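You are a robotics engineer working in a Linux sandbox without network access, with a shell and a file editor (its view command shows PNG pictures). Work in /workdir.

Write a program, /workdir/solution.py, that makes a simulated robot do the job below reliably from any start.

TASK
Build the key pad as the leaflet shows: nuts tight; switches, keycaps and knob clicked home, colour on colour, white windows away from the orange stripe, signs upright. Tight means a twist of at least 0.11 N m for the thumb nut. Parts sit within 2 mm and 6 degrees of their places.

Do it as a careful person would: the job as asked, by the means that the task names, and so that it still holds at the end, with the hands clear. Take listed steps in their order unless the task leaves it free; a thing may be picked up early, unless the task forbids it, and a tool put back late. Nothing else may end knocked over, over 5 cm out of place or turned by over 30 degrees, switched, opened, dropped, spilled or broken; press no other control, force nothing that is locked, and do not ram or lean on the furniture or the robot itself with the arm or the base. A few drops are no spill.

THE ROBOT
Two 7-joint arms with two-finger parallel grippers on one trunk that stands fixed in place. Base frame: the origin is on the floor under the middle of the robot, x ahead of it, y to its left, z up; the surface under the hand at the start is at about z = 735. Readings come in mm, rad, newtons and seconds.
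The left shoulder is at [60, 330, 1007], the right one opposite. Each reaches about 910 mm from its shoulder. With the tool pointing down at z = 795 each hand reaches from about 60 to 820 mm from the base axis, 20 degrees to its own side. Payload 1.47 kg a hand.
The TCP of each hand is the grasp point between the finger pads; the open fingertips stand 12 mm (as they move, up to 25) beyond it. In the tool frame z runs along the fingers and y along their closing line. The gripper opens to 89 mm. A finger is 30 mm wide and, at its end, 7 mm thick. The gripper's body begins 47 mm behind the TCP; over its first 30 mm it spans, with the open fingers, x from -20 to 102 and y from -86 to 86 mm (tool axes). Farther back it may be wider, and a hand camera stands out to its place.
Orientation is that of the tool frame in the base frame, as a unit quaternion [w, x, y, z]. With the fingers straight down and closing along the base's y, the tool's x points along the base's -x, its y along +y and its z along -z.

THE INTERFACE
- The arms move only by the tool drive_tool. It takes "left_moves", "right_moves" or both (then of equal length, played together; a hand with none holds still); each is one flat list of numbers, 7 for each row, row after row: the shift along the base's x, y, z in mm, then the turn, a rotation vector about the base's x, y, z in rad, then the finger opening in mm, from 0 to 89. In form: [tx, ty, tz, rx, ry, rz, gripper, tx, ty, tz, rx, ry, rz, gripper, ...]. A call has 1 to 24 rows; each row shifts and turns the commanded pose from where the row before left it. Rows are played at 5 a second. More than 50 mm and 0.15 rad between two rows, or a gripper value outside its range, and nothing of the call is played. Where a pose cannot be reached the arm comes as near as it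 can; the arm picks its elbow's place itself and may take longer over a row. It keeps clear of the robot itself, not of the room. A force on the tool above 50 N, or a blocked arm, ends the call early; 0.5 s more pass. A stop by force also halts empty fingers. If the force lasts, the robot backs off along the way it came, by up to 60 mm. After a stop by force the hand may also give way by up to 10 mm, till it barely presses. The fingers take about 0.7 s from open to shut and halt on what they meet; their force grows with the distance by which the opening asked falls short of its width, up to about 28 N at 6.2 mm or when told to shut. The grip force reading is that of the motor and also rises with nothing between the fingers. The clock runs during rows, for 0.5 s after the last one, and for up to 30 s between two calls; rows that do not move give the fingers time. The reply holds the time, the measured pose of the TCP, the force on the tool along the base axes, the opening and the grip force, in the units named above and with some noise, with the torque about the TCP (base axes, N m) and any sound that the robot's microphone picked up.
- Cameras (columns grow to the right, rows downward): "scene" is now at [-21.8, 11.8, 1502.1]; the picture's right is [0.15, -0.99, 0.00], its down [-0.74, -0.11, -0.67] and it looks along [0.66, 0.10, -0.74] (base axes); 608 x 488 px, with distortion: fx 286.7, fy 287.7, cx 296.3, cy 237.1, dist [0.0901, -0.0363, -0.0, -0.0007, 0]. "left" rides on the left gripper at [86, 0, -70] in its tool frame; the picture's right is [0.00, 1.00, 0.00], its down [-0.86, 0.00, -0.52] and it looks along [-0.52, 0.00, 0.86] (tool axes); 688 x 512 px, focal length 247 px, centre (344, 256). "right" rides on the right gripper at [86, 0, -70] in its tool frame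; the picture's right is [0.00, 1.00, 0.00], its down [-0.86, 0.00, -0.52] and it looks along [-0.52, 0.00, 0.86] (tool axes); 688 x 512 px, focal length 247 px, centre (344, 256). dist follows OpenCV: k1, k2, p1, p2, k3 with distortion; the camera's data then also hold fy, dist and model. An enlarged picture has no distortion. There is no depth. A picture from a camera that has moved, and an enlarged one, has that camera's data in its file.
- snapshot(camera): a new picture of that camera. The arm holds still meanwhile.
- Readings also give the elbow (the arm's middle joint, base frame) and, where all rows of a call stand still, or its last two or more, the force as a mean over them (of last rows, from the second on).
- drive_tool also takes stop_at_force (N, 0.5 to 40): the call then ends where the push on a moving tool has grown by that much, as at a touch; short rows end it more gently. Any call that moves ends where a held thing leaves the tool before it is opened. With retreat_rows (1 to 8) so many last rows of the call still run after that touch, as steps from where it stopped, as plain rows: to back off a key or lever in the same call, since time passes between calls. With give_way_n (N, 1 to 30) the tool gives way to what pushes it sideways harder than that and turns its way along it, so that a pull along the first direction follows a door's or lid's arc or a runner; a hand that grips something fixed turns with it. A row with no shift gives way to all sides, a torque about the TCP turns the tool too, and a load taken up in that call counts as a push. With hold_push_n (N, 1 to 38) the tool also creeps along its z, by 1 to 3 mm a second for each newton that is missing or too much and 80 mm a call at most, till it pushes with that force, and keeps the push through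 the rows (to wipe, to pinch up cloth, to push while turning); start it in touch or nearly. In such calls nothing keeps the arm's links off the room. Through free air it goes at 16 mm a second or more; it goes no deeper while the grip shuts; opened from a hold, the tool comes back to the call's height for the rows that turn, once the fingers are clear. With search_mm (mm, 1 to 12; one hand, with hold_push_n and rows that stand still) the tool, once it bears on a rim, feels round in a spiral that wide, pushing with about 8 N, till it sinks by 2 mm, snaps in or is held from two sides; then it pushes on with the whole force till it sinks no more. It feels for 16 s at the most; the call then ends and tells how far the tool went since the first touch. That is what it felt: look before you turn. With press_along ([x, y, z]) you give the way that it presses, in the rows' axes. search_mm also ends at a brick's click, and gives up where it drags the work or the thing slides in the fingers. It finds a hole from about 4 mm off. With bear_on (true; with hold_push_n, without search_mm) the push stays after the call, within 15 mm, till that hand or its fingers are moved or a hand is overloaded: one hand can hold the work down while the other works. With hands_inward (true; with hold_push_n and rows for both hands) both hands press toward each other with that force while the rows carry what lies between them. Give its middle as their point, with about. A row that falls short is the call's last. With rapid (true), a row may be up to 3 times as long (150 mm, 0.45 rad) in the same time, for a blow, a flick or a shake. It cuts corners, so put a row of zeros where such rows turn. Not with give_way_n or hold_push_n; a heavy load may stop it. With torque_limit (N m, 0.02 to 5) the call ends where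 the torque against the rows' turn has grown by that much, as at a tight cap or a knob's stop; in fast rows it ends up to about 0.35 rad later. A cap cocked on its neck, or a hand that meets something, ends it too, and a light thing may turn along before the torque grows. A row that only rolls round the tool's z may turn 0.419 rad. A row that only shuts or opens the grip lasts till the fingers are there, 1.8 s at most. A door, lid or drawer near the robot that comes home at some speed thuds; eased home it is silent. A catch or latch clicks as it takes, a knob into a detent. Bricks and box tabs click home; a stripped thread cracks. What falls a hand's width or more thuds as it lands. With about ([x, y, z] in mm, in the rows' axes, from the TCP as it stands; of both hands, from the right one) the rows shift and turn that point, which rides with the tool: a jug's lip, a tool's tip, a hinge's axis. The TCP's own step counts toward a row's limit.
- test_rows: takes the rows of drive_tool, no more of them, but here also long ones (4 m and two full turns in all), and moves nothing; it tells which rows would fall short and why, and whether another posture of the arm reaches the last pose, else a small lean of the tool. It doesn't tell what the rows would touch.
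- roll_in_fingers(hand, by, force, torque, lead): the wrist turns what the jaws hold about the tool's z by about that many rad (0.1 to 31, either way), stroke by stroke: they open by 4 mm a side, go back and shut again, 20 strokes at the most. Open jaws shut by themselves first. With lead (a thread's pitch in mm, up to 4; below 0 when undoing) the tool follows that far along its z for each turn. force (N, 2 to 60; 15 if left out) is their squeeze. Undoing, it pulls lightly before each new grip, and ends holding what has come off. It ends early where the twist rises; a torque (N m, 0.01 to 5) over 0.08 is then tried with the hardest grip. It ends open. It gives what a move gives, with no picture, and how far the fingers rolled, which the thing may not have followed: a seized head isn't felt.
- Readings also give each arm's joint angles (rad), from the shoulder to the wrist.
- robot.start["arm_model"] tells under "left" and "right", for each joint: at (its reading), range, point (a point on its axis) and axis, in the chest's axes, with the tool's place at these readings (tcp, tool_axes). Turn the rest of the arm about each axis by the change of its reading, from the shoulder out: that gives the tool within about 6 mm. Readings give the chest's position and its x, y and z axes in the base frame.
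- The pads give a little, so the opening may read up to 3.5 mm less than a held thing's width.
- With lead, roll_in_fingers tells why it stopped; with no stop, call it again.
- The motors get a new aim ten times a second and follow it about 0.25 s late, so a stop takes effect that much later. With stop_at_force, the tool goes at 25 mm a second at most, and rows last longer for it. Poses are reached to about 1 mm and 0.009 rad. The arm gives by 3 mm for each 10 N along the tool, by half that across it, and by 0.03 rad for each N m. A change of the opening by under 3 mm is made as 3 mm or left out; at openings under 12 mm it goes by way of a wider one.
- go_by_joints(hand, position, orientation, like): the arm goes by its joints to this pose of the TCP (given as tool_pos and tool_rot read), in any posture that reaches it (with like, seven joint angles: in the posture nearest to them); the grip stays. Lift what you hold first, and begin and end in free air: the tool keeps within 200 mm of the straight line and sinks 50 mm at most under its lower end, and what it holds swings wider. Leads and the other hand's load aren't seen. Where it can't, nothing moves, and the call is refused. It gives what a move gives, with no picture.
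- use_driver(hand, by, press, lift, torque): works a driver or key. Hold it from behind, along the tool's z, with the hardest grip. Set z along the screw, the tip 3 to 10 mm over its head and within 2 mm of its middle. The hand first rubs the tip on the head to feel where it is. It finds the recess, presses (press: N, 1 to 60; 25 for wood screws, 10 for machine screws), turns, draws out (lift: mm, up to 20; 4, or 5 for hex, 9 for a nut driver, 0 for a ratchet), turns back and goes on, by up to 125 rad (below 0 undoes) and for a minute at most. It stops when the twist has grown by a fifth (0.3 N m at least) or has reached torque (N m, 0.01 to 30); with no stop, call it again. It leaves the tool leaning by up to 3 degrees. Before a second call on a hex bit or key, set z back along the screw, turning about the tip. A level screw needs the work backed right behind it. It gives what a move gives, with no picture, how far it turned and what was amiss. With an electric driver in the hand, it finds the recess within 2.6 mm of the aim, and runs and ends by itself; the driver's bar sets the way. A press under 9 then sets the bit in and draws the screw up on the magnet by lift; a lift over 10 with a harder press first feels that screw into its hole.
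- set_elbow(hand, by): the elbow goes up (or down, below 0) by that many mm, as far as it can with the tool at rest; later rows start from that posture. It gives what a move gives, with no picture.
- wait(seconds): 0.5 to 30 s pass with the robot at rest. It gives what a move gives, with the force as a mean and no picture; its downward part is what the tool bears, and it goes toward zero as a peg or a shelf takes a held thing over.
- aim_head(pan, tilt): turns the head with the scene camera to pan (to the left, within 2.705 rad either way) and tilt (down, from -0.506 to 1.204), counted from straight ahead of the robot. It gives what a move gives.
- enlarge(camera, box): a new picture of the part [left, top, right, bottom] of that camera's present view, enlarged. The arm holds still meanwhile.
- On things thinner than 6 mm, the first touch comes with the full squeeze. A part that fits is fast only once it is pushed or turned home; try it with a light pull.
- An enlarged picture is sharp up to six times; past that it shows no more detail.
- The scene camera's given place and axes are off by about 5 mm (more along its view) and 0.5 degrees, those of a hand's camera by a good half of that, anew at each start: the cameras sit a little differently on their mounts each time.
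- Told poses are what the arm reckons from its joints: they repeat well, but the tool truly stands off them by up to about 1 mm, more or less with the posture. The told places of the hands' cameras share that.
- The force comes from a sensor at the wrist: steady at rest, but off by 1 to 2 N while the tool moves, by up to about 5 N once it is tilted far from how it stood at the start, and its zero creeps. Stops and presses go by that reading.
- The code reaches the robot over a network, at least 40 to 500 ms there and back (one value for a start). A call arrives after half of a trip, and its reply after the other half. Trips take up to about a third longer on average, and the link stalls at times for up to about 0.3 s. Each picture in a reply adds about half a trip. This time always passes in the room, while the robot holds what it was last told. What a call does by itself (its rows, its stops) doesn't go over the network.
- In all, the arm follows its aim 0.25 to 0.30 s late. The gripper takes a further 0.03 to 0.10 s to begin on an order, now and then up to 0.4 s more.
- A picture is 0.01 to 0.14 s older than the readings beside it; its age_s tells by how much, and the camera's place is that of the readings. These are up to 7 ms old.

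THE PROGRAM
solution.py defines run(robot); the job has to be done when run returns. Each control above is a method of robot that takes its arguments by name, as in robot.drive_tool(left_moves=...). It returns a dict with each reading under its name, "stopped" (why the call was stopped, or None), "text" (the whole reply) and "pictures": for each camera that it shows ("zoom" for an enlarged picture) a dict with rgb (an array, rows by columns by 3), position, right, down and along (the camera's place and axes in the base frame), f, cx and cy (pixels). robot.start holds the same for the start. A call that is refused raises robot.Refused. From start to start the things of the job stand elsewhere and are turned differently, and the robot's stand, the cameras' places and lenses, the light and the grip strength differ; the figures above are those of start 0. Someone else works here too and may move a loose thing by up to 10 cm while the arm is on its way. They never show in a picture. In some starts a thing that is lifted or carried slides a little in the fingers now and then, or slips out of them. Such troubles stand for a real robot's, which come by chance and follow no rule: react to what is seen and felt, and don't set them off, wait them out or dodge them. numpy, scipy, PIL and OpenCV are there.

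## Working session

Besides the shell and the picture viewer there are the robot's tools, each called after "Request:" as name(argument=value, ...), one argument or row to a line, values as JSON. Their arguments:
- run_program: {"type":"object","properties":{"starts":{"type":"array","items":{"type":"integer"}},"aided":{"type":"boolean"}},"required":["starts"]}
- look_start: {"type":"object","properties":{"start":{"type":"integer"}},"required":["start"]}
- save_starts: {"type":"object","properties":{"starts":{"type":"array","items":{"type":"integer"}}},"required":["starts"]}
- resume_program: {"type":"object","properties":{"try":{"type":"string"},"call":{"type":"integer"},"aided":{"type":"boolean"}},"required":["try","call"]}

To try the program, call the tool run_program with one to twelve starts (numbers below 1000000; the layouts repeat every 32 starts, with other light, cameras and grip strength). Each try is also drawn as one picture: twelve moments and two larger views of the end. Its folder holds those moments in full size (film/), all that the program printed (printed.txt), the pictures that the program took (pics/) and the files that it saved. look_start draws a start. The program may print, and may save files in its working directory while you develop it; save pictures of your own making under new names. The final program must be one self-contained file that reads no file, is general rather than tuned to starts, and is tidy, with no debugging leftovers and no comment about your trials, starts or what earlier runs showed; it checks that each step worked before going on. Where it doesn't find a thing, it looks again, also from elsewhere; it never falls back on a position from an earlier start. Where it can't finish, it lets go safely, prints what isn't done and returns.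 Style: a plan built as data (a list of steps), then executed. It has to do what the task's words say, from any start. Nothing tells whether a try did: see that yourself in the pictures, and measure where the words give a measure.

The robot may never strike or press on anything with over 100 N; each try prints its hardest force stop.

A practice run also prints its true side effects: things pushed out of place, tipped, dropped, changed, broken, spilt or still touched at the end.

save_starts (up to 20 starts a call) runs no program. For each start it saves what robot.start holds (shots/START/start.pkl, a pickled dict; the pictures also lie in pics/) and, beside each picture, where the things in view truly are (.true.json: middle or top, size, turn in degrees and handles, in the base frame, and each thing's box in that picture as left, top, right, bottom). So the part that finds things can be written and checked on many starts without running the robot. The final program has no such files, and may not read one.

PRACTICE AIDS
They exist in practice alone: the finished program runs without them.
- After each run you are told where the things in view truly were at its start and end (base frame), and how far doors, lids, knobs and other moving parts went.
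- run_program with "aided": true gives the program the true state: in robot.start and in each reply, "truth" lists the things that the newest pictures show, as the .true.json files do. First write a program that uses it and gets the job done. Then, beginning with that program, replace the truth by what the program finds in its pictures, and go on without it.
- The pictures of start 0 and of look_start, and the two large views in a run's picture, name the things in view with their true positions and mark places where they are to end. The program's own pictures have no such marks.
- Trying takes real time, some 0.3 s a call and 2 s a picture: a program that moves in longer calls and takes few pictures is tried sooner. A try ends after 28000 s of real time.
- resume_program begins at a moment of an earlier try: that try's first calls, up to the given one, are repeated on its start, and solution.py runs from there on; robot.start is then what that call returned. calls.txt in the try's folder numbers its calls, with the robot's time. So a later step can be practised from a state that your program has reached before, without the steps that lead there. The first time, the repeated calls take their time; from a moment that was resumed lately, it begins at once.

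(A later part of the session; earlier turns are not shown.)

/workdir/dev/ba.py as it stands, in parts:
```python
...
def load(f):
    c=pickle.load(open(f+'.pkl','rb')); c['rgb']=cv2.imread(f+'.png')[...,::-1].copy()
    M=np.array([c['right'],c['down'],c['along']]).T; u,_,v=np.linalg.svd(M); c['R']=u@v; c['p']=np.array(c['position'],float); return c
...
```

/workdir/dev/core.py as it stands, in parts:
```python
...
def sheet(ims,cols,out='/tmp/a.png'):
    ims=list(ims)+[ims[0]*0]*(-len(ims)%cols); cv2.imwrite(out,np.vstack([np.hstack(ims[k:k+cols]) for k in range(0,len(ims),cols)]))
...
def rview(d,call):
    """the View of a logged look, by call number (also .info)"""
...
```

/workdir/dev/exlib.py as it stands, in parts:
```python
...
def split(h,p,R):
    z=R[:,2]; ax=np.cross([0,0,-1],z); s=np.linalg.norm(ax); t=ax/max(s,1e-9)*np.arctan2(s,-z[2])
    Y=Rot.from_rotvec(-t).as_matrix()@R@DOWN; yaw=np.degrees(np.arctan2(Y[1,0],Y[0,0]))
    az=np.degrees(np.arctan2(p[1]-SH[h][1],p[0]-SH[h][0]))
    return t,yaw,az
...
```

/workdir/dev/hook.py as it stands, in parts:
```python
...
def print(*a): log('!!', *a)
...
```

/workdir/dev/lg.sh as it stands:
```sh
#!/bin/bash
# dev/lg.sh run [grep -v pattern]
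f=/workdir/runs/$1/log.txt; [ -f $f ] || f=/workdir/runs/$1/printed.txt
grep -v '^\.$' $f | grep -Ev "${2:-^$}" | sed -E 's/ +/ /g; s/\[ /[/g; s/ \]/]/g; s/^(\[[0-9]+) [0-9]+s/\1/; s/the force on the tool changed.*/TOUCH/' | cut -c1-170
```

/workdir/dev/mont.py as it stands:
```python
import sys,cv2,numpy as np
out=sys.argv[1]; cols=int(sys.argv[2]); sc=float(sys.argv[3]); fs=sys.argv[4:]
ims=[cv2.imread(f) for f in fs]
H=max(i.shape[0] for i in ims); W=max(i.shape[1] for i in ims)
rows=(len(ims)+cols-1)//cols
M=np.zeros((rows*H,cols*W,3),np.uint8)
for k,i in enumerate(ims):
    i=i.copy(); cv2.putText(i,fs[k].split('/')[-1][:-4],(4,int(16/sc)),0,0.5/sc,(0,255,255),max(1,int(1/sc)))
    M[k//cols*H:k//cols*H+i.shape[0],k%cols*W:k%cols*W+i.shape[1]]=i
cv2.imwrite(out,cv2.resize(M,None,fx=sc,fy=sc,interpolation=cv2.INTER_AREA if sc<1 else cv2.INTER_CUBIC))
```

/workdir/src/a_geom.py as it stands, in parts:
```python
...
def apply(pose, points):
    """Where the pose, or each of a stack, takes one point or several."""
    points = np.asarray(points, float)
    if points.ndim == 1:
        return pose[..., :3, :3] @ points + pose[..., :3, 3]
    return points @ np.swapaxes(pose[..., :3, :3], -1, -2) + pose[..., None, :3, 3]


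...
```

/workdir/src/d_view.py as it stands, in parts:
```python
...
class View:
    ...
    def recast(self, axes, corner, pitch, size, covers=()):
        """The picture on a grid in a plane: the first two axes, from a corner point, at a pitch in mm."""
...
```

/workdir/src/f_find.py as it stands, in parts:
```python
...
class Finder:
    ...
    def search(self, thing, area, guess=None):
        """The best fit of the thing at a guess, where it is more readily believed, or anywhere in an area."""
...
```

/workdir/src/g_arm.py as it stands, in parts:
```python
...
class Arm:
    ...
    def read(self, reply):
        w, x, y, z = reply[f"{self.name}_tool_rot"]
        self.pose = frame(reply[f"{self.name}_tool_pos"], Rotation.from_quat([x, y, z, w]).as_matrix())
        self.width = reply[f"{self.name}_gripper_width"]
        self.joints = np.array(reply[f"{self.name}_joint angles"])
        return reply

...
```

Request:
run_program(
  starts=[0,1,2,3,4,5,6,8],
  aided=true,
)

```text
start 0: the program ran to its end; ended at 2522 s after 1389 calls; force stops 0; side effects: none; picture: runs/019_start0/film.png
truly, at the start (base frame, mm): key pad base middle [640.0, 139.0, 752.0], turned -95.0 degrees; circuit board middle [744.0, 372.0, 762.0], turned -97.0 degrees; switch plate middle [716.0, -103.0, 753.0], turned -95.0 degrees; thumb nut middle [762.0, 8.0, 741.0], turned -156.0 degrees; thumb nut middle [554.0, 2.0, 745.0], turned 5.0 degrees; red key switch middle [797.0, 413.0, 748.0], turned -55.0 degrees; red keycap middle [615.0, -59.0, 745.0], turned -22.0 degrees; orange key switch middle [686.0, 448.0, 746.0], turned 70.0 degrees; orange keycap middle [555.0, -135.0, 745.0], turned -95.0 degrees; yellow key switch middle [787.0,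 320.0, 749.0], turned 115.0 degrees; yellow keycap middle [563.0, -44.0, 745.0], turned -95.0 degrees; green key switch middle [705.0, 503.0, 743.0], turned 145.0 degrees; green keycap middle [614.0, -102.0, 745.0], turned 87.0 degrees; blue key switch middle [681.0, 372.0, 748.0], turned 89.0 degrees; blue keycap middle [611.0, -25.0, 745.0], turned -95.0 degrees; purple key switch middle [639.0, 324.0, 754.0], turned -97.0 degrees
truly, at the end (base frame, mm): key pad base middle [421.0, -3.0, 752.0], turned -90.0 degrees; circuit board middle [421.0, -3.0, 766.0], turned -90.0 degrees; switch plate middle [421.0, -3.0, 759.0], turned -89.0 degrees; thumb nut middle [421.0, -77.0, 767.0], turned 178.0 degrees; thumb nut middle [420.0, 71.0, 767.0], turned 10.0 degrees; red keycap middle [436.0, 43.0, 773.0], turned -90.0 degrees; orange keycap middle [436.0, 24.0, 773.0], turned -89.0 degrees; yellow key switch middle [437.0, 5.0, 763.0], turned -89.0 degrees; yellow keycap middle [437.0, 5.0, 773.0], turned -90.0 degrees; green key switch middle [437.0, -14.0, 763.0], turned -89.0 degrees; green keycap middle [437.0, -14.0, 773.0], turned -89.0 degrees; blue key switch middle [404.0, 34.0, 763.0], turned -89.0 degrees; blue keycap middle [404.0, 34.0, 773.0], turned -89.0 degrees; purple key switch middle [404.0, 15.0, 763.0], turned -91.0 degrees; purple keycap middle [404.0, 15.0, 773.0], turned -90.0 degrees; pink key switch middle [405.0, -5.0, 763.0], turned -89.0 degrees
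end at 2522s step 19 cpu 601 real 5796

start 1: the program ran to its end; ended at 1387 s after 1331 calls; force stops 0; side effects: pad switch red is still touched; picture: runs/019_start1/film.png
truly, at the start (base frame, mm): key pad base middle [601.0, 208.0, 752.0], turned -86.0 degrees; circuit board middle [672.0, 497.0, 761.0], turned 94.0 degrees; switch plate middle [712.0, -20.0, 753.0], turned -86.0 degrees; thumb nut middle [641.0, 40.0, 745.0], turned -86.0 degrees; thumb nut middle [644.0, -9.0, 745.0], turned -86.0 degrees; red key switch middle [505.0, 381.0, 749.0], turned -128.0 degrees; red keycap middle [601.0, -52.0, 745.0], turned -14.0 degrees; orange key switch middle [604.0, 489.0, 747.0], turned 18.0 degrees; orange keycap middle [514.0, -122.0, 741.0], turned -19.0 degrees; yellow key switch middle [545.0, 530.0, 748.0], turned -7.0 degrees; yellow keycap middle [530.0, 13.0, 745.0], turned 93.0 degrees; green key switch middle [599.0, 527.0, 748.0], turned -101.0 degrees; green keycap middle [556.0, -83.0, 745.0], turned 32.0 degrees; blue key switch middle [499.0, 498.0, 747.0], turned -3.0 degrees; blue keycap middle [596.0, 42.0, 745.0], turned -86.0 degrees; purple key switch middle [743.0, 440.0, 742.0], turned 143.0 degrees
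truly, at the end (base frame, mm): key pad base middle [401.0, 1.0, 752.0], turned -90.0 degrees; circuit board middle [401.0, 1.0, 766.0], turned -90.0 degrees; switch plate middle [401.0, 1.0, 759.0], turned -90.0 degrees; thumb nut middle [401.0, -73.0, 767.0], turned -127.0 degrees; thumb nut middle [401.0, 75.0, 767.0], turned -77.0 degrees; red key switch middle [324.0, 404.0, 957.0], turned -29.0 degrees; red keycap middle [601.0, -52.0, 745.0], turned -14.0 degrees; orange key switch middle [417.0, 27.0, 763.0], turned -91.0 degrees; orange keycap middle [514.0, -122.0, 741.0], turned -19.0 degrees; yellow key switch middle [417.0, 8.0, 763.0], turned -90.0 degrees; yellow keycap middle [530.0, 13.0, 745.0], turned 93.0 degrees; green key switch middle [417.0, -11.0, 763.0], turned -91.0 degrees; green keycap middle [556.0, -83.0, 745.0], turned 32.0 degrees; blue key switch middle [499.0, 498.0, 747.0], turned -3.0 degrees; blue keycap middle [596.0, 42.0, 745.0], turned -86.0 degrees; purple keycap middle [511.0, -82.0, 741.0], turned -10.0 degrees
end at 1387s step 8 cpu 458 real 3629

start 2: the program ran to its end; ended at 3165 s after 1616 calls; force stops 0; side effects: none; picture: runs/019_start2/film.png
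truly, at the start (base frame, mm): key pad base middle [723.0, 153.0, 752.0], turned -94.0 degrees; circuit board middle [824.0, 382.0, 762.0], turned -94.0 degrees; switch plate middle [803.0, -89.0, 753.0], turned -94.0 degrees; thumb nut middle [740.0, -2.0, 745.0], turned -177.0 degrees; thumb nut middle [686.0, -34.0, 745.0], turned 150.0 degrees; red key switch middle [762.0, 446.0, 746.0], turned -85.0 degrees; red keycap middle [601.0, -85.0, 741.0], turned -88.0 degrees; orange key switch middle [575.0, 410.0, 743.0], turned 176.0 degrees; orange keycap middle [642.0, -123.0, 745.0], turned -94.0 degrees; yellow key switch middle [582.0, 498.0, 742.0], turned -11.0 degrees; yellow keycap middle [648.0, -32.0, 745.0], turned -94.0 degrees; green key switch middle [681.0, 484.0, 748.0], turned -171.0 degrees; green keycap middle [690.0, -104.0, 745.0], turned -94.0 degrees; blue key switch middle [654.0, 360.0, 747.0], turned -115.0 degrees; blue keycap middle [648.0, 7.0, 745.0], turned 37.0 degrees; purple key switch middle [904.0, 408.0, 743.0], turned 124.0 degrees
truly, at the end (base frame, mm): key pad base middle [419.0, -1.0, 752.0], turned -92.0 degrees; circuit board middle [419.0, -1.0, 766.0], turned -92.0 degrees; switch plate middle [419.0, -1.0, 759.0], turned -92.0 degrees; thumb nut middle [417.0, -75.0, 767.0], turned -177.0 degrees; thumb nut middle [421.0, 73.0, 767.0], turned 165.0 degrees; red key switch middle [436.0, 45.0, 763.0], turned -92.0 degrees; red keycap middle [436.0, 45.0, 773.0], turned -91.0 degrees; orange key switch middle [436.0, 26.0, 763.0], turned -92.0 degrees; orange keycap middle [436.0, 26.0, 773.0], turned -92.0 degrees; yellow key switch middle [435.0, 7.0, 763.0], turned -93.0 degrees; yellow keycap middle [435.0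, 7.0, 773.0], turned -92.0 degrees; green key switch middle [434.0, -12.0, 763.0], turned -92.0 degrees; green keycap middle [434.0, -12.0, 773.0], turned -92.0 degrees; blue keycap middle [404.0, 36.0, 773.0], turned -92.0 degrees; purple keycap middle [403.0, 17.0, 773.0], turned -93.0 degrees; pink key switch middle [403.0, -2.0, 763.0], turned -92.0 degrees
end at 3164s step 19 cpu 699 real 6593

start 3: the program ran to its end; ended at 3547 s after 1776 calls; force stops 0; side effects: none; picture: runs/019_start3/film.png
truly, at the start (base frame, mm): key pad base middle [615.0, 252.0, 752.0], turned -88.0 degrees; circuit board middle [693.0, 490.0, 762.0], turned -88.0 degrees; switch plate middle [718.0, 19.0, 753.0], turned -88.0 degrees; thumb nut middle [649.0, 83.0, 745.0], turned -88.0 degrees; thumb nut middle [563.0, 93.0, 745.0], turned -8.0 degrees; red key switch middle [527.0, 463.0, 747.0], turned -170.0 degrees; red keycap middle [606.0, 39.0, 745.0], turned -88.0 degrees; orange key switch middle [582.0, 575.0, 747.0], turned 28.0 degrees; orange keycap middle [508.0, 14.0, 741.0], turned 17.0 degrees; yellow key switch middle [528.0, 401.0, 747.0], turned 16.0 degrees; yellow keycap middle [559.0, 61.0, 745.0], turned -88.0 degrees; green key switch middle [739.0, 543.0, 746.0], turned -127.0 degrees; green keycap middle [545.0, -25.0, 745.0], turned 94.0 degrees; blue key switch middle [491.0, 569.0, 742.0], turned 12.0 degrees; blue keycap middle [600.0, 98.0, 745.0], turned -57.0 degrees; purple key switch middle [597.0, 426.0, 754.0], turned -88.0 degrees
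truly, at the end (base frame, mm): key pad base middle [402.0, -62.0, 752.0], turned -90.0 degrees; circuit board middle [402.0, -62.0, 766.0], turned -90.0 degrees; switch plate middle [402.0, -62.0, 759.0], turned -90.0 degrees; thumb nut middle [402.0, 12.0, 767.0], turned -125.0 degrees; thumb nut middle [402.0, -136.0, 767.0], turned -61.0 degrees; red key switch middle [418.0, -16.0, 763.0], turned -90.0 degrees; red keycap middle [418.0, -16.0, 773.0], turned -92.0 degrees; orange key switch middle [418.0, -35.0, 763.0], turned -91.0 degrees; orange keycap middle [418.0, -35.0, 773.0], turned -90.0 degrees; yellow key switch middle [418.0, -54.0, 763.0], turned -90.0 degrees; yellow keycap middle [418.0, -54.0, 773.0], turned -90.0 degrees; green key switch middle [418.0, -73.0, 763.0], turned -91.0 degrees; green keycap middle [418.0, -73.0, 773.0], turned -89.0 degrees; blue key switch middle [386.0, -25.0, 763.0], turned -90.0 degrees; blue keycap middle [386.0, -25.0, 773.0], turned -91.0 degrees; purple key switch middle [386.0, -44.0, 763.0], turned -90.0 degrees
end at 3547s step 19 cpu 687 real 7579

start 4: the program ran to its end; ended at 2099 s after 1090 calls; force stops 0; side effects: none; picture: runs/019_start4/film.png
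truly, at the start (base frame, mm): key pad base middle [609.0, 253.0, 752.0], turned -78.0 degrees; circuit board middle [643.0, 502.0, 762.0], turned -78.0 degrees; switch plate middle [754.0, 44.0, 753.0], turned -78.0 degrees; thumb nut middle [744.0, 159.0, 741.0], turned -99.0 degrees; thumb nut middle [782.0, -68.0, 741.0], turned -58.0 degrees; red key switch middle [568.0, 531.0, 748.0], turned -152.0 degrees; red keycap middle [551.0, 5.0, 741.0], turned 86.0 degrees; orange key switch middle [736.0, 539.0, 742.0], turned -166.0 degrees; orange keycap middle [609.0, -34.0, 745.0], turned -78.0 degrees; yellow key switch middle [462.0, 402.0, 742.0], turned 29.0 degrees; yellow keycap middle [632.0, 75.0, 745.0], turned -134.0 degrees; green key switch middle [555.0, 599.0, 742.0], turned -135.0 degrees; green keycap middle [575.0, -134.0, 741.0], turned 87.0 degrees; blue key switch middle [476.0, 560.0, 747.0], turned 12.0 degrees; blue keycap middle [691.0, 13.0, 745.0], turned 112.0 degrees; purple key switch middle [577.0, 502.0, 748.0], turned 20.0 degrees
truly, at the end (base frame, mm): key pad base middle [419.0, -1.0, 752.0], turned -90.0 degrees; circuit board middle [420.0, -1.0, 766.0], turned -90.0 degrees; switch plate middle [420.0, -1.0, 759.0], turned -90.0 degrees; thumb nut middle [419.0, -75.0, 767.0], turned -152.0 degrees; thumb nut middle [419.0, 73.0, 767.0], turned -45.0 degrees; red key switch middle [436.0, 45.0, 763.0], turned -89.0 degrees; red keycap middle [436.0, 45.0, 773.0], turned -90.0 degrees; orange key switch middle [436.0, 26.0, 763.0], turned -90.0 degrees; orange keycap middle [436.0, 26.0, 773.0], turned -90.0 degrees; yellow key switch middle [436.0, 7.0, 763.0], turned -90.0 degrees; yellow keycap middle [436.0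, 7.0, 773.0], turned -90.0 degrees; green key switch middle [436.0, -12.0, 763.0], turned -90.0 degrees; green keycap middle [436.0, -12.0, 773.0], turned -89.0 degrees; blue key switch middle [404.0, 35.0, 763.0], turned -90.0 degrees; blue keycap middle [404.0, 35.0, 773.0], turned -88.0 degrees; purple key switch middle [404.0, 16.0, 763.0], turned -89.0 degrees
end at 2099s step 19 cpu 555 real 4834

start 5: the program ran to its end; ended at 1083 s after 484 calls; force stops 0; side effects: none; picture: runs/019_start5/film.png
truly, at the start (base frame, mm): key pad base middle [690.0, 148.0, 752.0], turned -86.0 degrees; circuit board middle [756.0, 390.0, 762.0], turned -88.0 degrees; switch plate middle [801.0, -81.0, 753.0], turned -86.0 degrees; thumb nut middle [707.0, -18.0, 745.0], turned 66.0 degrees; thumb nut middle [734.0, -70.0, 745.0], turned -86.0 degrees; red key switch middle [541.0, 486.0, 742.0], turned -21.0 degrees; red keycap middle [688.0, -65.0, 745.0], turned -86.0 degrees; orange key switch middle [830.0, 444.0, 742.0], turned -97.0 degrees; orange keycap middle [717.0, -176.0, 745.0], turned -161.0 degrees; yellow key switch middle [797.0, 366.0, 746.0], turned 109.0 degrees; yellow keycap middle [641.0, -44.0, 745.0], turned -86.0 degrees; green key switch middle [552.0, 308.0, 744.0], turned 95.0 degrees; green keycap middle [691.0, -110.0, 745.0], turned -86.0 degrees; blue key switch middle [691.0, 349.0, 746.0], turned -97.0 degrees; blue keycap middle [626.0, -3.0, 745.0], turned -28.0 degrees; purple key switch middle [607.0, 476.0, 748.0], turned -125.0 degrees
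truly, at the end (base frame, mm): key pad base middle [454.0, -3.0, 752.0], turned -90.0 degrees; circuit board middle [454.0, -4.0, 766.0], turned -90.0 degrees; switch plate middle [454.0, -3.0, 759.0], turned -90.0 degrees; thumb nut middle [454.0, -77.0, 771.0], turned -135.0 degrees; thumb nut middle [454.0, 71.0, 767.0], turned -77.0 degrees; red key switch middle [541.0, 486.0, 742.0], turned -21.0 degrees; red keycap middle [689.0, -64.0, 745.0], turned -87.0 degrees; orange keycap middle [717.0, -175.0, 745.0], turned -161.0 degrees; yellow keycap middle [641.0, -44.0, 745.0], turned -87.0 degrees; green key switch middle [552.0, 308.0, 744.0], turned 95.0 degrees; green keycap middle [692.0, -110.0, 745.0], turned -87.0 degrees; blue key switch middle [691.0, 349.0, 746.0], turned -97.0 degrees; blue keycap middle [626.0, -2.0, 745.0], turned -28.0 degrees; purple key switch middle [607.0, 476.0, 748.0], turned -125.0 degrees; purple keycap middle [553.0, -55.0, 741.0], turned 173.0 degrees; pink key switch middle [561.0, 358.0, 742.0], turned 2.0 degrees
end at 1083s step 4 cpu 404 real 2683

start 6: the program ran to its end; ended at 2520 s after 1309 calls; force stops 0; side effects: none; picture: runs/019_start6/film.png
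truly, at the start (base frame, mm): key pad base middle [694.0, 148.0, 752.0], turned -96.0 degrees; circuit board middle [653.0, 503.0, 755.0], turned -6.0 degrees; switch plate middle [759.0, -95.0, 753.0], turned -95.0 degrees; thumb nut middle [698.0, -25.0, 745.0], turned -95.0 degrees; thumb nut middle [681.0, -114.0, 745.0], turned -64.0 degrees; red key switch middle [891.0, 384.0, 742.0], turned 142.0 degrees; red keycap middle [649.0, -64.0, 745.0], turned -95.0 degrees; orange key switch middle [748.0, 513.0, 742.0], turned 18.0 degrees; orange keycap middle [581.0, -166.0, 745.0], turned -7.0 degrees; yellow key switch middle [629.0, 404.0, 756.0], turned -41.0 degrees; yellow keycap middle [609.0, -2.0, 745.0], turned -134.0 degrees; green key switch middle [834.0, 447.0, 748.0], turned 109.0 degrees; green keycap middle [646.0, -110.0, 745.0], turned -95.0 degrees; blue key switch middle [636.0, 297.0, 747.0], turned -31.0 degrees; blue keycap middle [653.0, -18.0, 745.0], turned -95.0 degrees; purple key switch middle [780.0, 440.0, 748.0], turned 141.0 degrees
truly, at the end (base frame, mm): key pad base middle [417.0, -2.0, 752.0], turned -92.0 degrees; circuit board middle [416.0, -2.0, 766.0], turned -93.0 degrees; switch plate middle [416.0, -1.0, 759.0], turned -93.0 degrees; thumb nut middle [413.0, -76.0, 767.0], turned -109.0 degrees; thumb nut middle [420.0, 72.0, 767.0], turned -72.0 degrees; red keycap middle [435.0, 44.0, 773.0], turned -93.0 degrees; orange key switch middle [434.0, 25.0, 763.0], turned -93.0 degrees; orange keycap middle [434.0, 25.0, 773.0], turned -93.0 degrees; yellow key switch middle [433.0, 6.0, 763.0], turned -93.0 degrees; yellow keycap middle [433.0, 6.0, 773.0], turned -93.0 degrees; green keycap middle [432.0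, -13.0, 773.0], turned -92.0 degrees; blue key switch middle [402.0, 36.0, 763.0], turned -92.0 degrees; blue keycap middle [402.0, 36.0, 773.0], turned -92.0 degrees; purple keycap middle [401.0, 17.0, 773.0], turned -92.0 degrees; pink keycap middle [400.0, -2.0, 773.0], turned -94.0 degrees; volume knob middle [414.0, -45.0, 773.0], turned 19.0 degrees
end at 2520s step 19 cpu 581 real 5421

start 8: the program ran to its end; ended at 1014 s after 513 calls; force stops 0; side effects: none; picture: runs/019_start8/film.png
truly, at the start (base frame, mm): key pad base middle [631.0, 138.0, 752.0], turned -95.0 degrees; circuit board middle [755.0, 463.0, 758.0], turned 127.0 degrees; switch plate middle [709.0, -105.0, 753.0], turned -95.0 degrees; thumb nut middle [710.0, 11.0, 741.0], turned 171.0 degrees; thumb nut middle [643.0, -84.0, 745.0], turned -95.0 degrees; red key switch middle [577.0, 290.0, 749.0], turned -38.0 degrees; red keycap middle [599.0, -72.0, 745.0], turned -95.0 degrees; orange key switch middle [771.0, 353.0, 746.0], turned 161.0 degrees; orange keycap middle [538.0, -152.0, 745.0], turned 161.0 degrees; yellow key switch middle [640.0, 393.0, 754.0], turned -95.0 degrees; yellow keycap middle [537.0, -14.0, 745.0], turned -89.0 degrees; green key switch middle [743.0, 347.0, 748.0], turned -28.0 degrees; green keycap middle [577.0, -151.0, 745.0], turned 124.0 degrees; blue key switch middle [613.0, 505.0, 743.0], turned 41.0 degrees; blue keycap middle [603.0, -27.0, 745.0], turned -95.0 degrees; purple key switch middle [633.0, 313.0, 754.0], turned -95.0 degrees
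truly, at the end (base frame, mm): key pad base middle [378.0, -10.0, 752.0], turned -104.0 degrees; circuit board middle [378.0, -11.0, 766.0], turned -104.0 degrees; switch plate middle [378.0, -10.0, 759.0], turned -104.0 degrees; thumb nut middle [361.0, -82.0, 770.0], turned -158.0 degrees; thumb nut middle [396.0, 62.0, 767.0], turned -88.0 degrees; red key switch middle [577.0, 290.0, 749.0], turned -38.0 degrees; red keycap middle [599.0, -72.0, 745.0], turned -95.0 degrees; orange keycap middle [538.0, -152.0, 745.0], turned 161.0 degrees; yellow key switch middle [640.0, 393.0, 754.0], turned -95.0 degrees; yellow keycap middle [537.0, -14.0, 745.0], turned -89.0 degrees; green keycap middle [577.0, -151.0, 745.0], turned 124.0 degrees; blue key switch middle [613.0, 505.0, 743.0], turned 41.0 degrees; blue keycap middle [603.0, -27.0, 745.0], turned -95.0 degrees; purple key switch middle [633.0, 313.0, 754.0], turned -95.0 degrees; purple keycap middle [547.0, -66.0, 745.0], turned 169.0 degrees; pink key switch middle [552.0, 466.0, 744.0], turned -140.0 degrees
end at 1014s step 4 cpu 359 real 2639
```

```bash
cd /workdir; for s in 0 1 2 3 4 5 6 8; do echo "== $s: $(grep -cE '!!' runs/019_start$s/log.txt) $(ls runs/019_start$s/pics 2>/dev/null| wc -l)"; grep -E '!!|ALL DONE|FAILED|survey' runs/019_start$s/log.txt | cut -c1-120 | head -16; done
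```

```text
== 0: 6 730
[35] survey; missing []
[53] !! base: the left hand was stopped: stopped in row 7 (left hand): the held thing left the tool; the commanded pose 
[376] !! yellow switch: the yellow switch does not go into its place
[446] !! yellow switch: the left hand was stopped: stopped in row 9 (left hand): the held thing left the tool; the comma
[1281] !! knob: the knob is no longer there
[1297] !! knob: the knob did not come along
[1307] !! knob: the knob is not where it was
[1341] survey; missing []
[1385] ALL DONE
== 1: 13 396
[35] survey; missing ['orange switch']
[343] survey; missing ['orange switch']
[343] !! orange switch: it was not found, or the base was not
[377] survey; missing ['orange switch']
[377] !! orange switch: it was not found, or the base was not
[411] survey; missing ['orange switch']
[411] !! orange switch: it was not found, or the base was not
[445] survey; missing []
[672] !! red switch: there is no place for the red switch
[745] !! red switch: there is no place for the red switch
[818] !! red switch: there is no place for the red switch
[891] !! red switch: there is no place for the red switch
[964] !! red switch: there is no place for the red switch
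[1037] !! red switch: there is no place for the red switch
[1110] !! red switch: there is no place for the red switch
[1183] !! red switch: there is no place for the red switch
== 2: 4 814
[35] survey; missing []
[502] !! red switch: the switch tray is not where it was
[543] survey; missing []
[1158] !! green keycap: the base is not where it was
[1198] survey; missing []
[1357] !! red keycap: the right hand was stopped: stopped in row 6 (right hand): the held thing left the tool; the comma
[1507] !! blue keycap: the blue keycap did not come along
[1612] ALL DONE
== 3: 1 840
[35] survey; missing []
[190] !! right nut: the fingers met something on the way to the right nut
[1772] ALL DONE
== 4: 1 580
[35] survey; missing []
[520] !! purple switch: the switch tray is not where it was
[561] survey; missing []
[1086] ALL DONE
== 5: 9 448
[35] survey; missing []
[208] !! right nut: the base is not where it was
[242] survey; missing ['right nut']
[242] !! right nut: it was not found, or the base was not
[276] survey; missing ['right nut']
[276] !! right nut: it was not found, or the base was not
[310] survey; missing ['right nut']
[310] !! right nut: it was not found, or the base was not
[344] survey; missing ['right nut']
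[344] !! right nut: it was not found, or the base was not
[378] survey; missing ['right nut']
[378] !! right nut: it was not found, or the base was not
[412] survey; missing ['right nut']
[412] !! right nut: it was not found, or the base was not
[446] survey; missing ['right nut']
[446] !! right nut: it was not found, or the base was not
== 6: 8 670
[35] survey; missing []
[62] !! base: the base does not go into its place
[96] !! base: the base does not go into its place
[183] !! plate: the right hand was stopped: stopped in row 5 (right hand): the held thing left the tool; the commanded p
[261] !! left nut: the base is not where it was
[301] survey; missing []
[362] !! left nut: the left nut did not come along
[433] !! right nut: the base is not where it was
[467] survey; missing []
[529] !! yellow switch: the left hand was stopped: stopped in row 5 (left hand): the held thing left the tool; the comma
[636] !! orange switch: the orange switch did not come along
[1305] ALL DONE
== 8: 10 416
[35] survey; missing []
[125] !! plate: the plate does not go into its place
[262] !! right nut: the right nut does not get tight
[271] !! right nut: the base is not where it was
[305] survey; missing ['right nut']
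[305] !! right nut: it was not found, or the base was not
[339] survey; missing ['right nut']
[339] !! right nut: it was not found, or the base was not
[373] survey; missing ['right nut']
[373] !! right nut: it was not found, or the base was not
[407] survey; missing ['right nut']
[407] !! right nut: it was not found, or the base was not
[441] survey; missing ['right nut']
[441] !! right nut: it was not found, or the base was not
[475] survey; missing ['right nut']
[475] !! right nut: it was not found, or the base was not
```

```bash
cd /workdir && cat > /tmp/v.py <<'E'
exec(open('/workdir/dev/core.py').read())
import re
ims=[]
for s in (0,2,3,4,6):
    d=f'/workdir/runs/019_start{s}'; L=pickle.load(open(d+'/looks.pkl','rb'))
    log=open(d+'/log.txt').read()
    c=int(re.findall(r'\[(\d+)\] locate blue keycap',log)[-1]); c2=int(re.findall(r'\[(\d+)\] locate knob',log)[-1])
    st=pickle.load(open(sorted(glob.glob(d+'/state/*.pkl'),key=lambda f:int(os.path.basename(f)[:-4]))[-1],'rb')); B=st['things']['base'][0]
    for k in (c,c2):
        v=rview(d,k)
        t=v.recast(B[:3,:3]@np.diag([1,-1,-1]),apply(B,[-90,42,44]),.25,(720,336)); ims.append(t.rgb[...,::-1].copy())
sheet(ims,2)
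E
rm -f /tmp/a.png; OMP_NUM_THREADS=1 python /tmp/v.py
```

```text
(no output)
```

View /tmp/a.png

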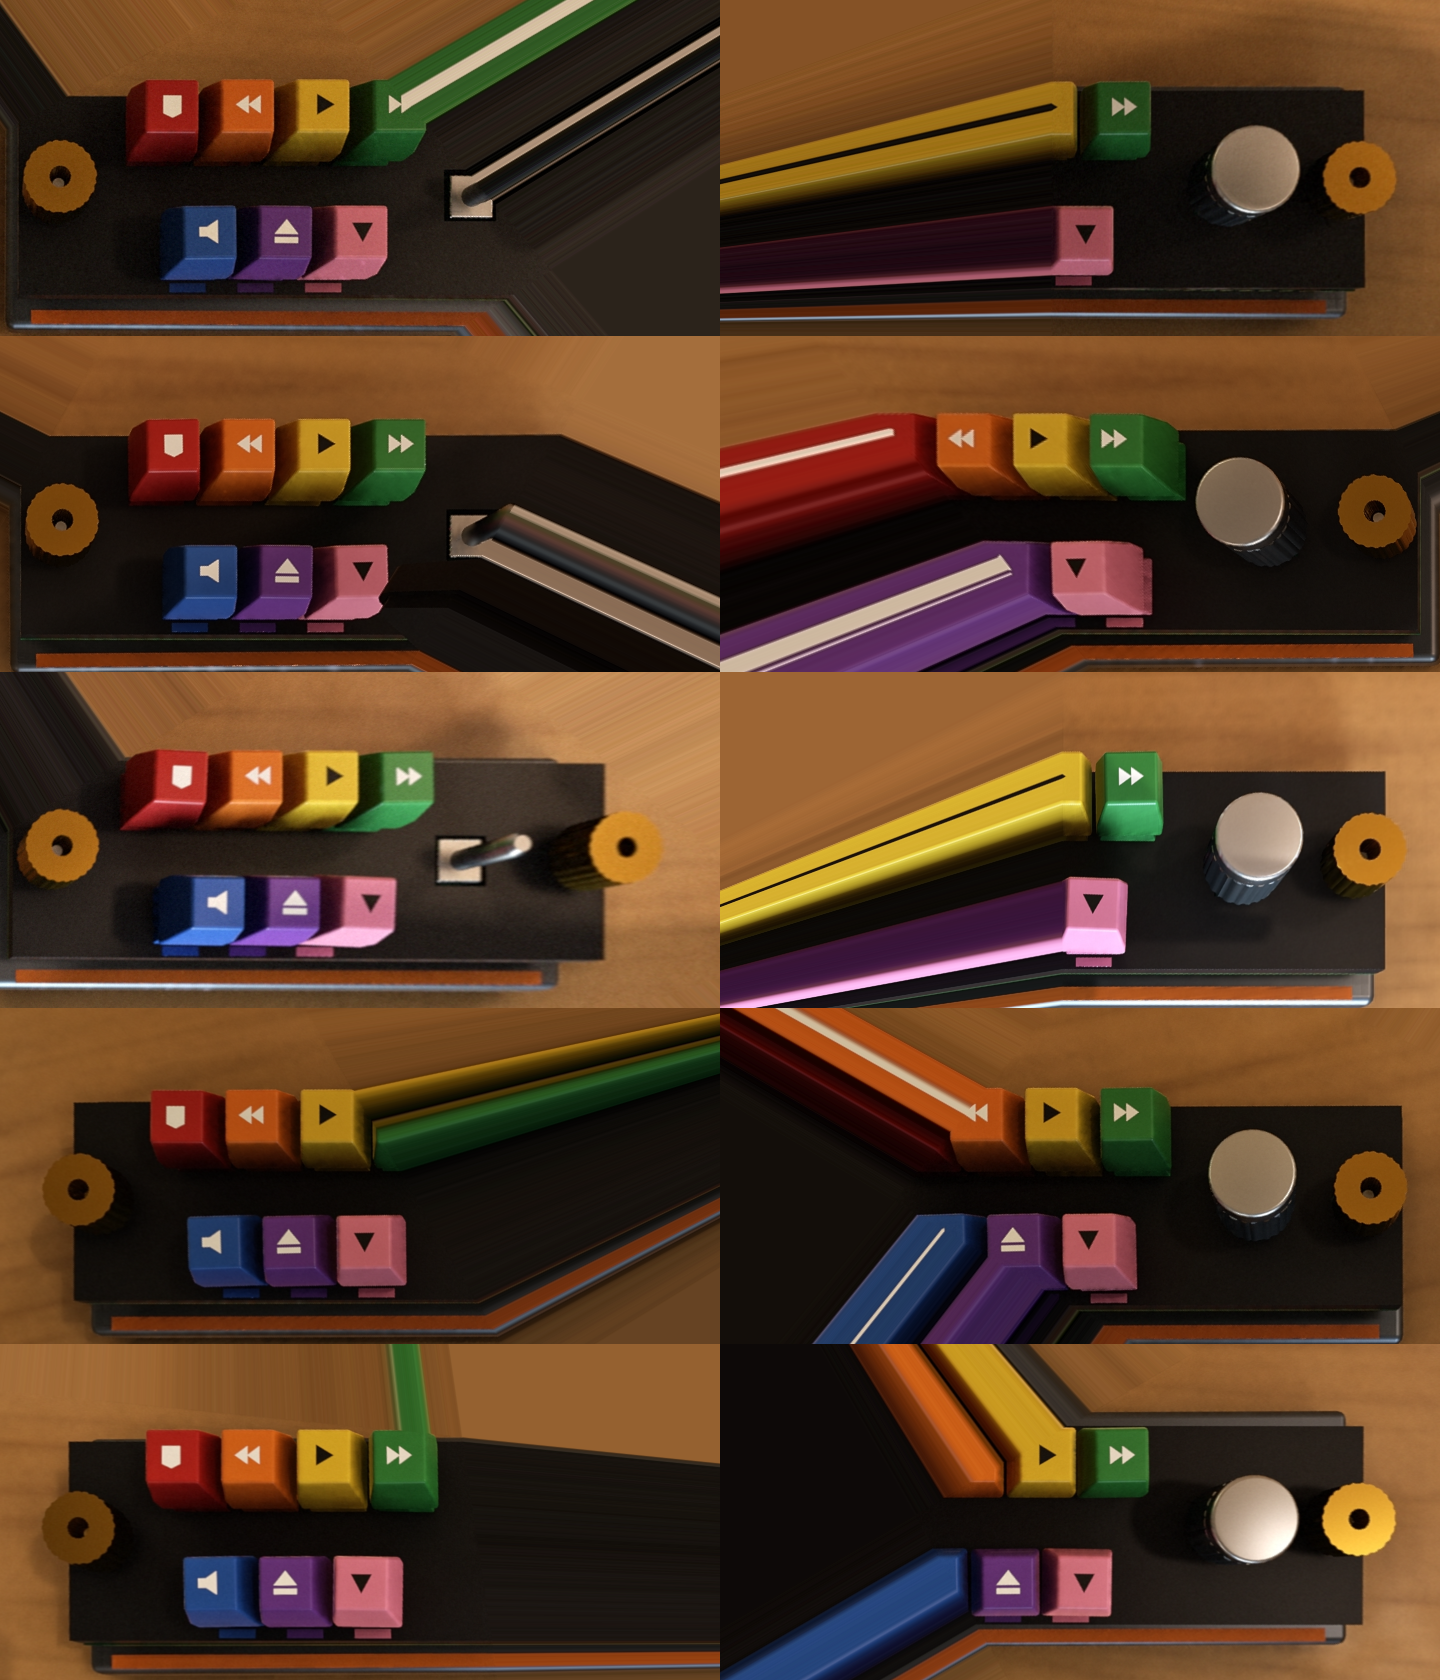

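```bash
cd /workdir && cat > dev/sum.py <<'E'
"""per-step summary: calls, takes, presses (force at snap, - if none), last lowered height"""
import sys,re,glob
for d in sorted(glob.glob(f'/workdir/runs/{sys.argv[1]}*'),key=lambda d:int(d.split('start')[1])):
    t=open(d+'/log.txt').read(); out=[]
    parts=re.split(r'\[(\d+)\] ==== STEP \d+ (.*)\n',t)
    last=int(re.findall(r'^\[(\d+)\]',t,re.M)[-1]); calls=[int(c) for c in parts[1::3]]+[last]
    for k,(name,b) in enumerate(zip(parts[2::3],parts[3::3])):
        s=''
        for l in b.split('\n'):
            if 'grasp worth' in l: s+='g'
            if 'lowered on' in l: s+={'base':'B','table':'t','switch':'f'}[l.split('lowered on ')[1].split()[0]]
            if 'nudge' in l: s+='N'
            if '!!' in l: s+='!'
            if 'survey;' in l and k: s+='S'
            if 'roll_' in l: s+='T' if 'rose to' in l else 'r'
            m=re.search(r"hold_push_n': (\d+)",l)
            if 'HEARD' in l: s+=f"<{l.split('HEARD ')[1].split()[0][:2]}{m.group(1) if m else ''}>"
            elif m and int(m.group(1))>30: s+='<->'
        n=''.join(w[:2] if i==0 else w[0] for i,w in enumerate(name.split()))
        out.append(f'{n}:{s}')
    print(d.split('_')[-1],last,'DONE' if 'ALL DONE' in t else 'FAIL',' '.join(out).replace('<sn','<'))
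E
python dev/sum.py 019
```

```text
start0 1385 DONE ba:g!gt bo:gB pl:gB len:gBrrrT rin:gtgBrrrT grs:gB<12><-> yes:gfg!tgtgtg!gtgtgfgB<12> ors:gtgtgtgtgfgB<12> res:gfgB<12> pis:gtgB<12> pus:gB<12> bls:gB<12> grk:gB<24> yek:gB<24> ork:gB<24> rek:gB<24> pik:gB<24> puk:gB<24> blk:gB<24> kn:g!g!!SgB<24>
start1 1329 FAIL ba:gt bo:gB pl:gB len:gBrrrT rin:gBrrrT grs:gB<12> yes:gB<12><-> ors:S!S!S!SgtgfgB<12><-><-> res:gtg!!!!!!!!!!
start2 1612 DONE ba:gt bo:gB pl:gB len:gBrrrT rin:gBrrrT grs:gB<12><-><-><-><-> yes:gtgB<12> ors:gtgfgB<12> res:gtg!tSgfgB<12> pis:gtgtgtgtgtgtgtgtgtgtgtgtgB<12> pus:gtgtgtgtgtgtgtgB<12> bls:gtgB<12> grk:g!tSgB<24> yek:gB<24> ork:gB<24> rek:g!gB<24> pik:gB<12> puk:gB<24> blk:g!gB<24> kn:gB<24>
start3 1772 DONE ba:gt bo:gB pl:gB len:gBrrrT rin:g!gBrrrT grs:gtgtgtgtgtgB<12><-><-><-><-><-> yes:gfgB<12> ors:gtgtgtgtgtgtgtgtgtgtgtgtgtgtgtgtgtgtgtgtgtgB<12> res:gfgB<12> pis:gtgtgB<12> pus:gB<12> bls:gtgtgtgtgtgtgfgB<12> grk:gB<24><-> yek:gB<24> ork:gB<24> rek:gB<24> pik:gB<24><-> puk:gB<24> blk:gB<24> kn:gB<12>
start4 1086 DONE ba:gt bo:gB pl:gB len:gBrrrT rin:gBrrrT grs:gtgB<12> yes:gtgB<12> ors:gtgB<12> res:gfgB<12> pis:gB<12> pus:g!tSgB<12> bls:gtgtgfgB<12> grk:gB<24> yek:gB<12> ork:gB<12> rek:gtgB<12> pik:gB<24> puk:gB<24> blk:gB<24> kn:gB<24>
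start5 480 FAIL ba:gt bo:gB pl:gB len:gBrrrT rin:gBT!S!S!S!S!S!S!S!S!
start6 1305 DONE ba:g!tg!tgt bo:gB pl:g!gtgB len:g!tSgBrrrTg!T rin:gBrrrT!S grs:gB<12> yes:g!gtgtgB<12> ors:g!gtgB<12> res:gtgtgfgB<12> pis:gB<12> pus:gB<12> bls:gtgfgB<12> grk:gB<12> yek:gB<24> ork:gB<24> rek:gB<24> pik:gB<24> puk:gB<24> blk:gB<12> kn:gB<24>
start8 509 FAIL ba:gt bo:gB pl:g!tgB len:gBrrrT rin:gBrrrrrrr!!S!S!S!S!S!S!S!
```

```bash
cd /workdir && r(){ dev/lg.sh $1 "$4" | awk -F'[][]' -v a=$2 -v b=$3 '$2>=a && $2<=b'; }; declare -f r > dev/r.sh; r 019_start8 205 272 'state|in hand|hover'; echo; r 019_start5 190 209 'state|hover'
```

```text
[206] roll_ {'by': 12, 'force': 15, 'torque': 0.16, 'lead': 0.8} [400.3, 72.6, 789.9] F [-0.2, 0.0, 0.1] w 28.9 fingers rolled: 12.008
[208] roll_ {'by': 12, 'force': 15, 'torque': 0.16, 'lead': 0.8} [401.4, 72.8, 790.6] F [-0.2, -0.1, 0.2] w 28.9 fingers rolled: 12.008
[210] roll_ {'by': 12, 'force': 15, 'torque': 0.16, 'lead': 0.8} [400.3, 73.0, 790.3] F [-0.1, -0.1, 0.2] w 28.9 the twist at the wrist rose to the torque asked for finge
[217] refit base e[0.85] [-0.7 1.1 -0.2] dyaw 0.2 z 734.3
[217] locate left nut r s1.02 known [399.5 73.5 761.5] t1 y26 moved [-0.3 0.7 -4.6] OFFSET [0.5 0.9 0.7] | err [-0.5 0.4 0.5] true t0 y-75.0
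[217] ==== STEP 4 right nut
[223] locate right nut r s1.38 known [710.1 11.1 735.1] t1 y-179 moved [0.5 0.9 -0.5] | err [0. 0.1 0.1] true t0 y171.0
[224] grasp worth 77 w19+10 lean 10 rel 11 at [12.6 0. 31.2] strain 0.99 roll -122 way 1
[234] refit base e[0.79] [1.1 -0. 0.5] dyaw -0.0 z 734.8
[236] refit base e[0.79] [-0.2 0.1 -0.1] dyaw -0.0 z 734.7
[236] lined up [-0.2 -0.4 9.3] rise 0.0
[237] drive {'stop_at_force': 5} [399.7, -67.0, 799.3] F [-0.6, -0.3, 0.3] w 18.5 TOUCH
[237] lowered on base [0.3 -0.2 5.5]
[246] refit base e[0.75] [0.8 -1.4 0.1] dyaw 0.1 z 734.8
[246] locate right nut r s1.31 known [401.4 -75.3 767.] t0 y-69 moved [0.6 -1.4 0.4] OFFSET [0.8 5.9 0.5] | err [0.4 -0.2 1.] true t0 y176.0
[250] roll_ {'by': 12, 'force': 15, 'torque': 0.16, 'lead': 0.8} [401.7, -76.6, 790.1] F [-0.1, -0.2, 0.1] w 28.9 fingers rolled: 12.008
[252] roll_ {'by': 12, 'force': 15, 'torque': 0.16, 'lead': 0.8} [401.1, -75.9, 795.0] F [-0.3, -0.1, 0.0] w 0.0 the grip shut on nothing fingers rolled: 5.76
[254] roll_ {'by': 12, 'force': 15, 'torque': 0.16, 'lead': 0.8} [402.2, -75.4, 791.4] F [-0.2, -0.1, 0.0] w 0.0 the jaws are shut, and hold nothing fingers rolled: 0.0
[256] roll_ {'by': 12, 'force': 15, 'torque': 0.16, 'lead': 0.8} [402.2, -75.7, 791.4] F [-0.2, -0.3, 0.1] w 0.0 the jaws are shut, and hold nothing fingers rolled: 0.0
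[258] roll_ {'by': 12, 'force': 15, 'torque': 0.16, 'lead': 0.8} [401.3, -76.1, 791.7] F [-0.3, 0.0, 0.0] w 0.0 the jaws are shut, and hold nothing fingers rolled: 0.0
[260] roll_ {'by': 12, 'force': 15, 'torque': 0.16, 'lead': 0.8} [402.3, -75.7, 791.4] F [-0.1, 0.0, 0.0] w 0.0 the jaws are shut, and hold nothing fingers rolled: 0.0
[262] roll_ {'by': 12, 'force': 15, 'torque': 0.16, 'lead': 0.8} [402.2, -75.7, 791.4] F [-0.2, -0.2, -0.2] w 0.0 the jaws are shut, and hold nothing fingers rolled: 0.0
[262] !! right nut: the right nut does not get tight
[271] refit base e[0.1, 0.1, 0.07, 0.1, 0.1] NO dyaw 0.0 z 734.8
[271] locate right nut r s1.31 known [401.4 -75.3 767.] t0 y-69 moved [0. 0. 0.] OFFSET [0.8 5.9 0.5] | err [0.4 -0.2 1.] true t0 y176.0
[271] !! right nut: the base is not where it was

[197] refit base e[0.77] [0.6 -0.1 0.1] dyaw 0.1 z 734.7
[197] locate right nut r s1.25 known [421.8 -75.7 766.7] t1 y18 moved [0.2 0.1 1.3] OFFSET [0.3 5.7 0.7] | err [-0.2 0.3 0.7] true t0 y81.0
[201] roll_ {'by': 12, 'force': 15, 'torque': 0.16, 'lead': 0.8} [429.1, -65.1, 797.4] F [0.3, -0.8, -0.9] w 72.8 the twist at the wrist rose to the torque asked for fing
[208] refit base e[0.12, 0.14, 0.12, 0.08, 0.13] NO dyaw 0.0 z 734.7
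[208] locate right nut r s1.25 known [421.8 -75.7 766.7] t1 y18 moved [0. 0. 0.] OFFSET [0.3 5.7 0.7] | err [-0.2 0.3 0.7] true t0 y81.0
[208] !! right nut: the base is not where it was
```

```bash
cd /workdir && . dev/r.sh; sed -n 197,203p runs/019_start5/calls.txt | cut -c1-400; grep "^\[201\]" runs/019_start5/log.txt; sed -n 249,253p runs/019_start8/calls.txt | cut -c1-300; r 019_start6 255 262 'state|hover';  r 019_start6 335 434 'state|hover|in hand'; ls runs/019_start5/film; rm -f /tmp/a.png; python dev/mont.py /tmp/a.png 5 1 runs/019_start5/ov/0{194,197}_loc.jpg runs/019_start5/ov/020*_host.jpg runs/019_start8/ov/02[67]*_host.jpg runs/019_start6/ov/04[23]*_host.jpg
```

```text
197 485.8 s enlarge
198 487.7 s test_rows
199 491.6 s drive_tool
200 493.7 s drive_tool
201 563.0 s roll_in_fingers
202 564.6 s drive_tool
203 565.8 s test_rows
[201]    roll_ {'by': 12, 'force': 15, 'torque': 0.16, 'lead': 0.8} [429.1, -65.1, 797.4] F [0.3, -0.8, -0.9] w 72.8  the twist at the wrist rose to the torque asked for fingers rolled: 9.948
249 531.5 s drive_tool
250 570.7 s roll_in_fingers
251 575.3 s drive_tool
252 618.2 s roll_in_fingers
253 619.8 s drive_tool
[258] in hand w18.8 s1.19/1.21 known [0.4 0. 0.1] [0.1 -0.2 -0.6]
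[261] in hand w18.8 s1.08/1.08 known [0.4 0. 0.1] [-0. -0.2 -0.3]
[261] refit base e[0.38, 0.3, 0.43, 0.42, 0.28] NO dyaw 0.0 z 734.8
[261] !! left nut: the base is not where it was
[338] roll_ {'by': 12, 'force': 15, 'torque': 0.16, 'lead': 0.8} [419.8, 73.9, 789.4] F [-0.5, 0.2, 0.1] w 28.5 fingers rolled: 12.008
[340] roll_ {'by': 12, 'force': 15, 'torque': 0.16, 'lead': 0.8} [419.6, 74.6, 790.2] F [-0.5, 0.3, 0.1] w 28.8 fingers rolled: 12.008
[342] roll_ {'by': 12, 'force': 15, 'torque': 0.16, 'lead': 0.8} [419.9, 74.7, 790.3] F [-0.5, 0.0, 0.1] w 28.8 fingers rolled: 12.008
[344] roll_ {'by': 12, 'force': 15, 'torque': 0.16, 'lead': 0.8} [418.8, 74.3, 792.3] F [-0.7, 0.1, 0.0] w 28.8 the twist at the wrist rose to the torque asked for finger
[354] refit base e[0.56, 0.36, 0.35, 0.39, 0.39] [0.1 -0.6 -0.3] dyaw 0.3 z 734.5
[354] locate left nut r s1.06 known [418.1 74.9 761.4] t1 y-27 moved [-1.9 -0.2 -5.5] OFFSET [2.1 0.7 1.1] | err [-0.8 0.8 0.4] true t0 y-70.0
[355] grasp worth 99 w19+10 lean 0 rel 1 at [-0.1 -0. 28.9] strain -0.26 roll -86 way 1
[361] drive {'stop_at_force': 5} [418.8, 74.6, 790.3] F [-1.6, -0.6, 0.2] w 18.8 TOUCH
[362] !! left nut: the left nut did not come along
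[373] refit base e[0.75] [-1.2 -0.1 0.1] dyaw 0.1 z 734.7
[373] locate left nut l s1.31 known [418.6 74.5 761.3] t0 y121 moved [0.4 -0.4 -0.1] OFFSET [0.9 0.4 0.5] | err [-0.4 0.4 0.3] true t0 y-70.0
[377] roll_ {'by': 12, 'force': 15, 'torque': 0.16, 'lead': 0.8} [419.0, 75.4, 791.3] F [0.9, 0.7, -0.8] w 28.8 the twist at the wrist rose to the torque asked for finger
[388] refit base e[0.78] [-0.2 0. -0.4] dyaw -0.1 z 734.2
[388] locate left nut r s1.31 known [418.6 74.6 761.3] t0 y106 moved [0. 0.2 -0.] OFFSET [0.7 0.6 0.4] | err [-0.4 -0.4 0.3] true t0 y-71.0
[388] ==== STEP 4 right nut
[394] locate right nut r s1.39 known [697. -24.7 738.7] t0 y3 moved [-0. -0.8 0.4] | err [-0. 0.2 -0.3] true t0 y-96.0
[395] grasp worth 94 w19+10 lean 5 rel 5 at [-0.7 0. 28.] strain 0.77 roll -7 way 1
[405] refit base e[0.66] [0.5 -0.9 0.5] dyaw 0.3 z 734.8
[407] refit base e[0.66] [0. 0.1 0.1] dyaw -0.2 z 734.8
[407] lined up [0.3 -0.4 9.3] rise 0.0
[408] drive {'stop_at_force': 5} [417.7, -74.7, 794.0] F [-0.2, 0.6, 0.3] w 18.8 TOUCH
[408] lowered on base [-0.3 -0.4 4.3]
[416] refit base e[0.65, 0.51, 0.34, 0.51, 0.3] [-0.3 0.5 -0.3] dyaw -0.1 z 734.5
[416] locate right nut r s1.29 known [418.9 -73.4 766.9] t0 y155 moved [0.1 0.5 1.2] OFFSET [0.5 6.5 0.7] | err [-0.1 0.6 0.9] true t0 y-84.0
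[420] roll_ {'by': 12, 'force': 15, 'torque': 0.16, 'lead': 0.8} [417.2, -74.4, 789.9] F [-0.5, 0.5, 0.0] w 28.5 fingers rolled: 12.008
[422] roll_ {'by': 12, 'force': 15, 'torque': 0.16, 'lead': 0.8} [415.3, -74.2, 789.6] F [-0.4, 0.6, 0.0] w 28.8 fingers rolled: 12.008
[424] roll_ {'by': 12, 'force': 15, 'torque': 0.16, 'lead': 0.8} [414.3, -77.2, 789.6] F [-0.6, 0.4, -0.1] w 28.8 fingers rolled: 12.008
[426] roll_ {'by': 12, 'force': 15, 'torque': 0.16, 'lead': 0.8} [413.7, -77.2, 791.2] F [-0.5, 0.5, 0.1] w 28.8 the twist at the wrist rose to the torque asked for finge
[433] refit base e[0.21, 0.21, 0.19, 0.18, 0.33] NO dyaw 0.0 z 734.5
[433] locate right nut r s1.29 known [418.9 -73.4 766.9] t0 y155 moved [0. 0. 0.] OFFSET [0.5 6.5 0.7] | err [-0.1 0.6 0.9] true t0 y-84.0
[433] !! right nut: the base is not where it was
00_0s.png
01_23s.png
02_70s.png
03_102s.png
04_131s.png
05_171s.png
06_217s.png
07_273s.png
08_432s.png
09_636s.png
10_886s.png
11_1083s.png
```

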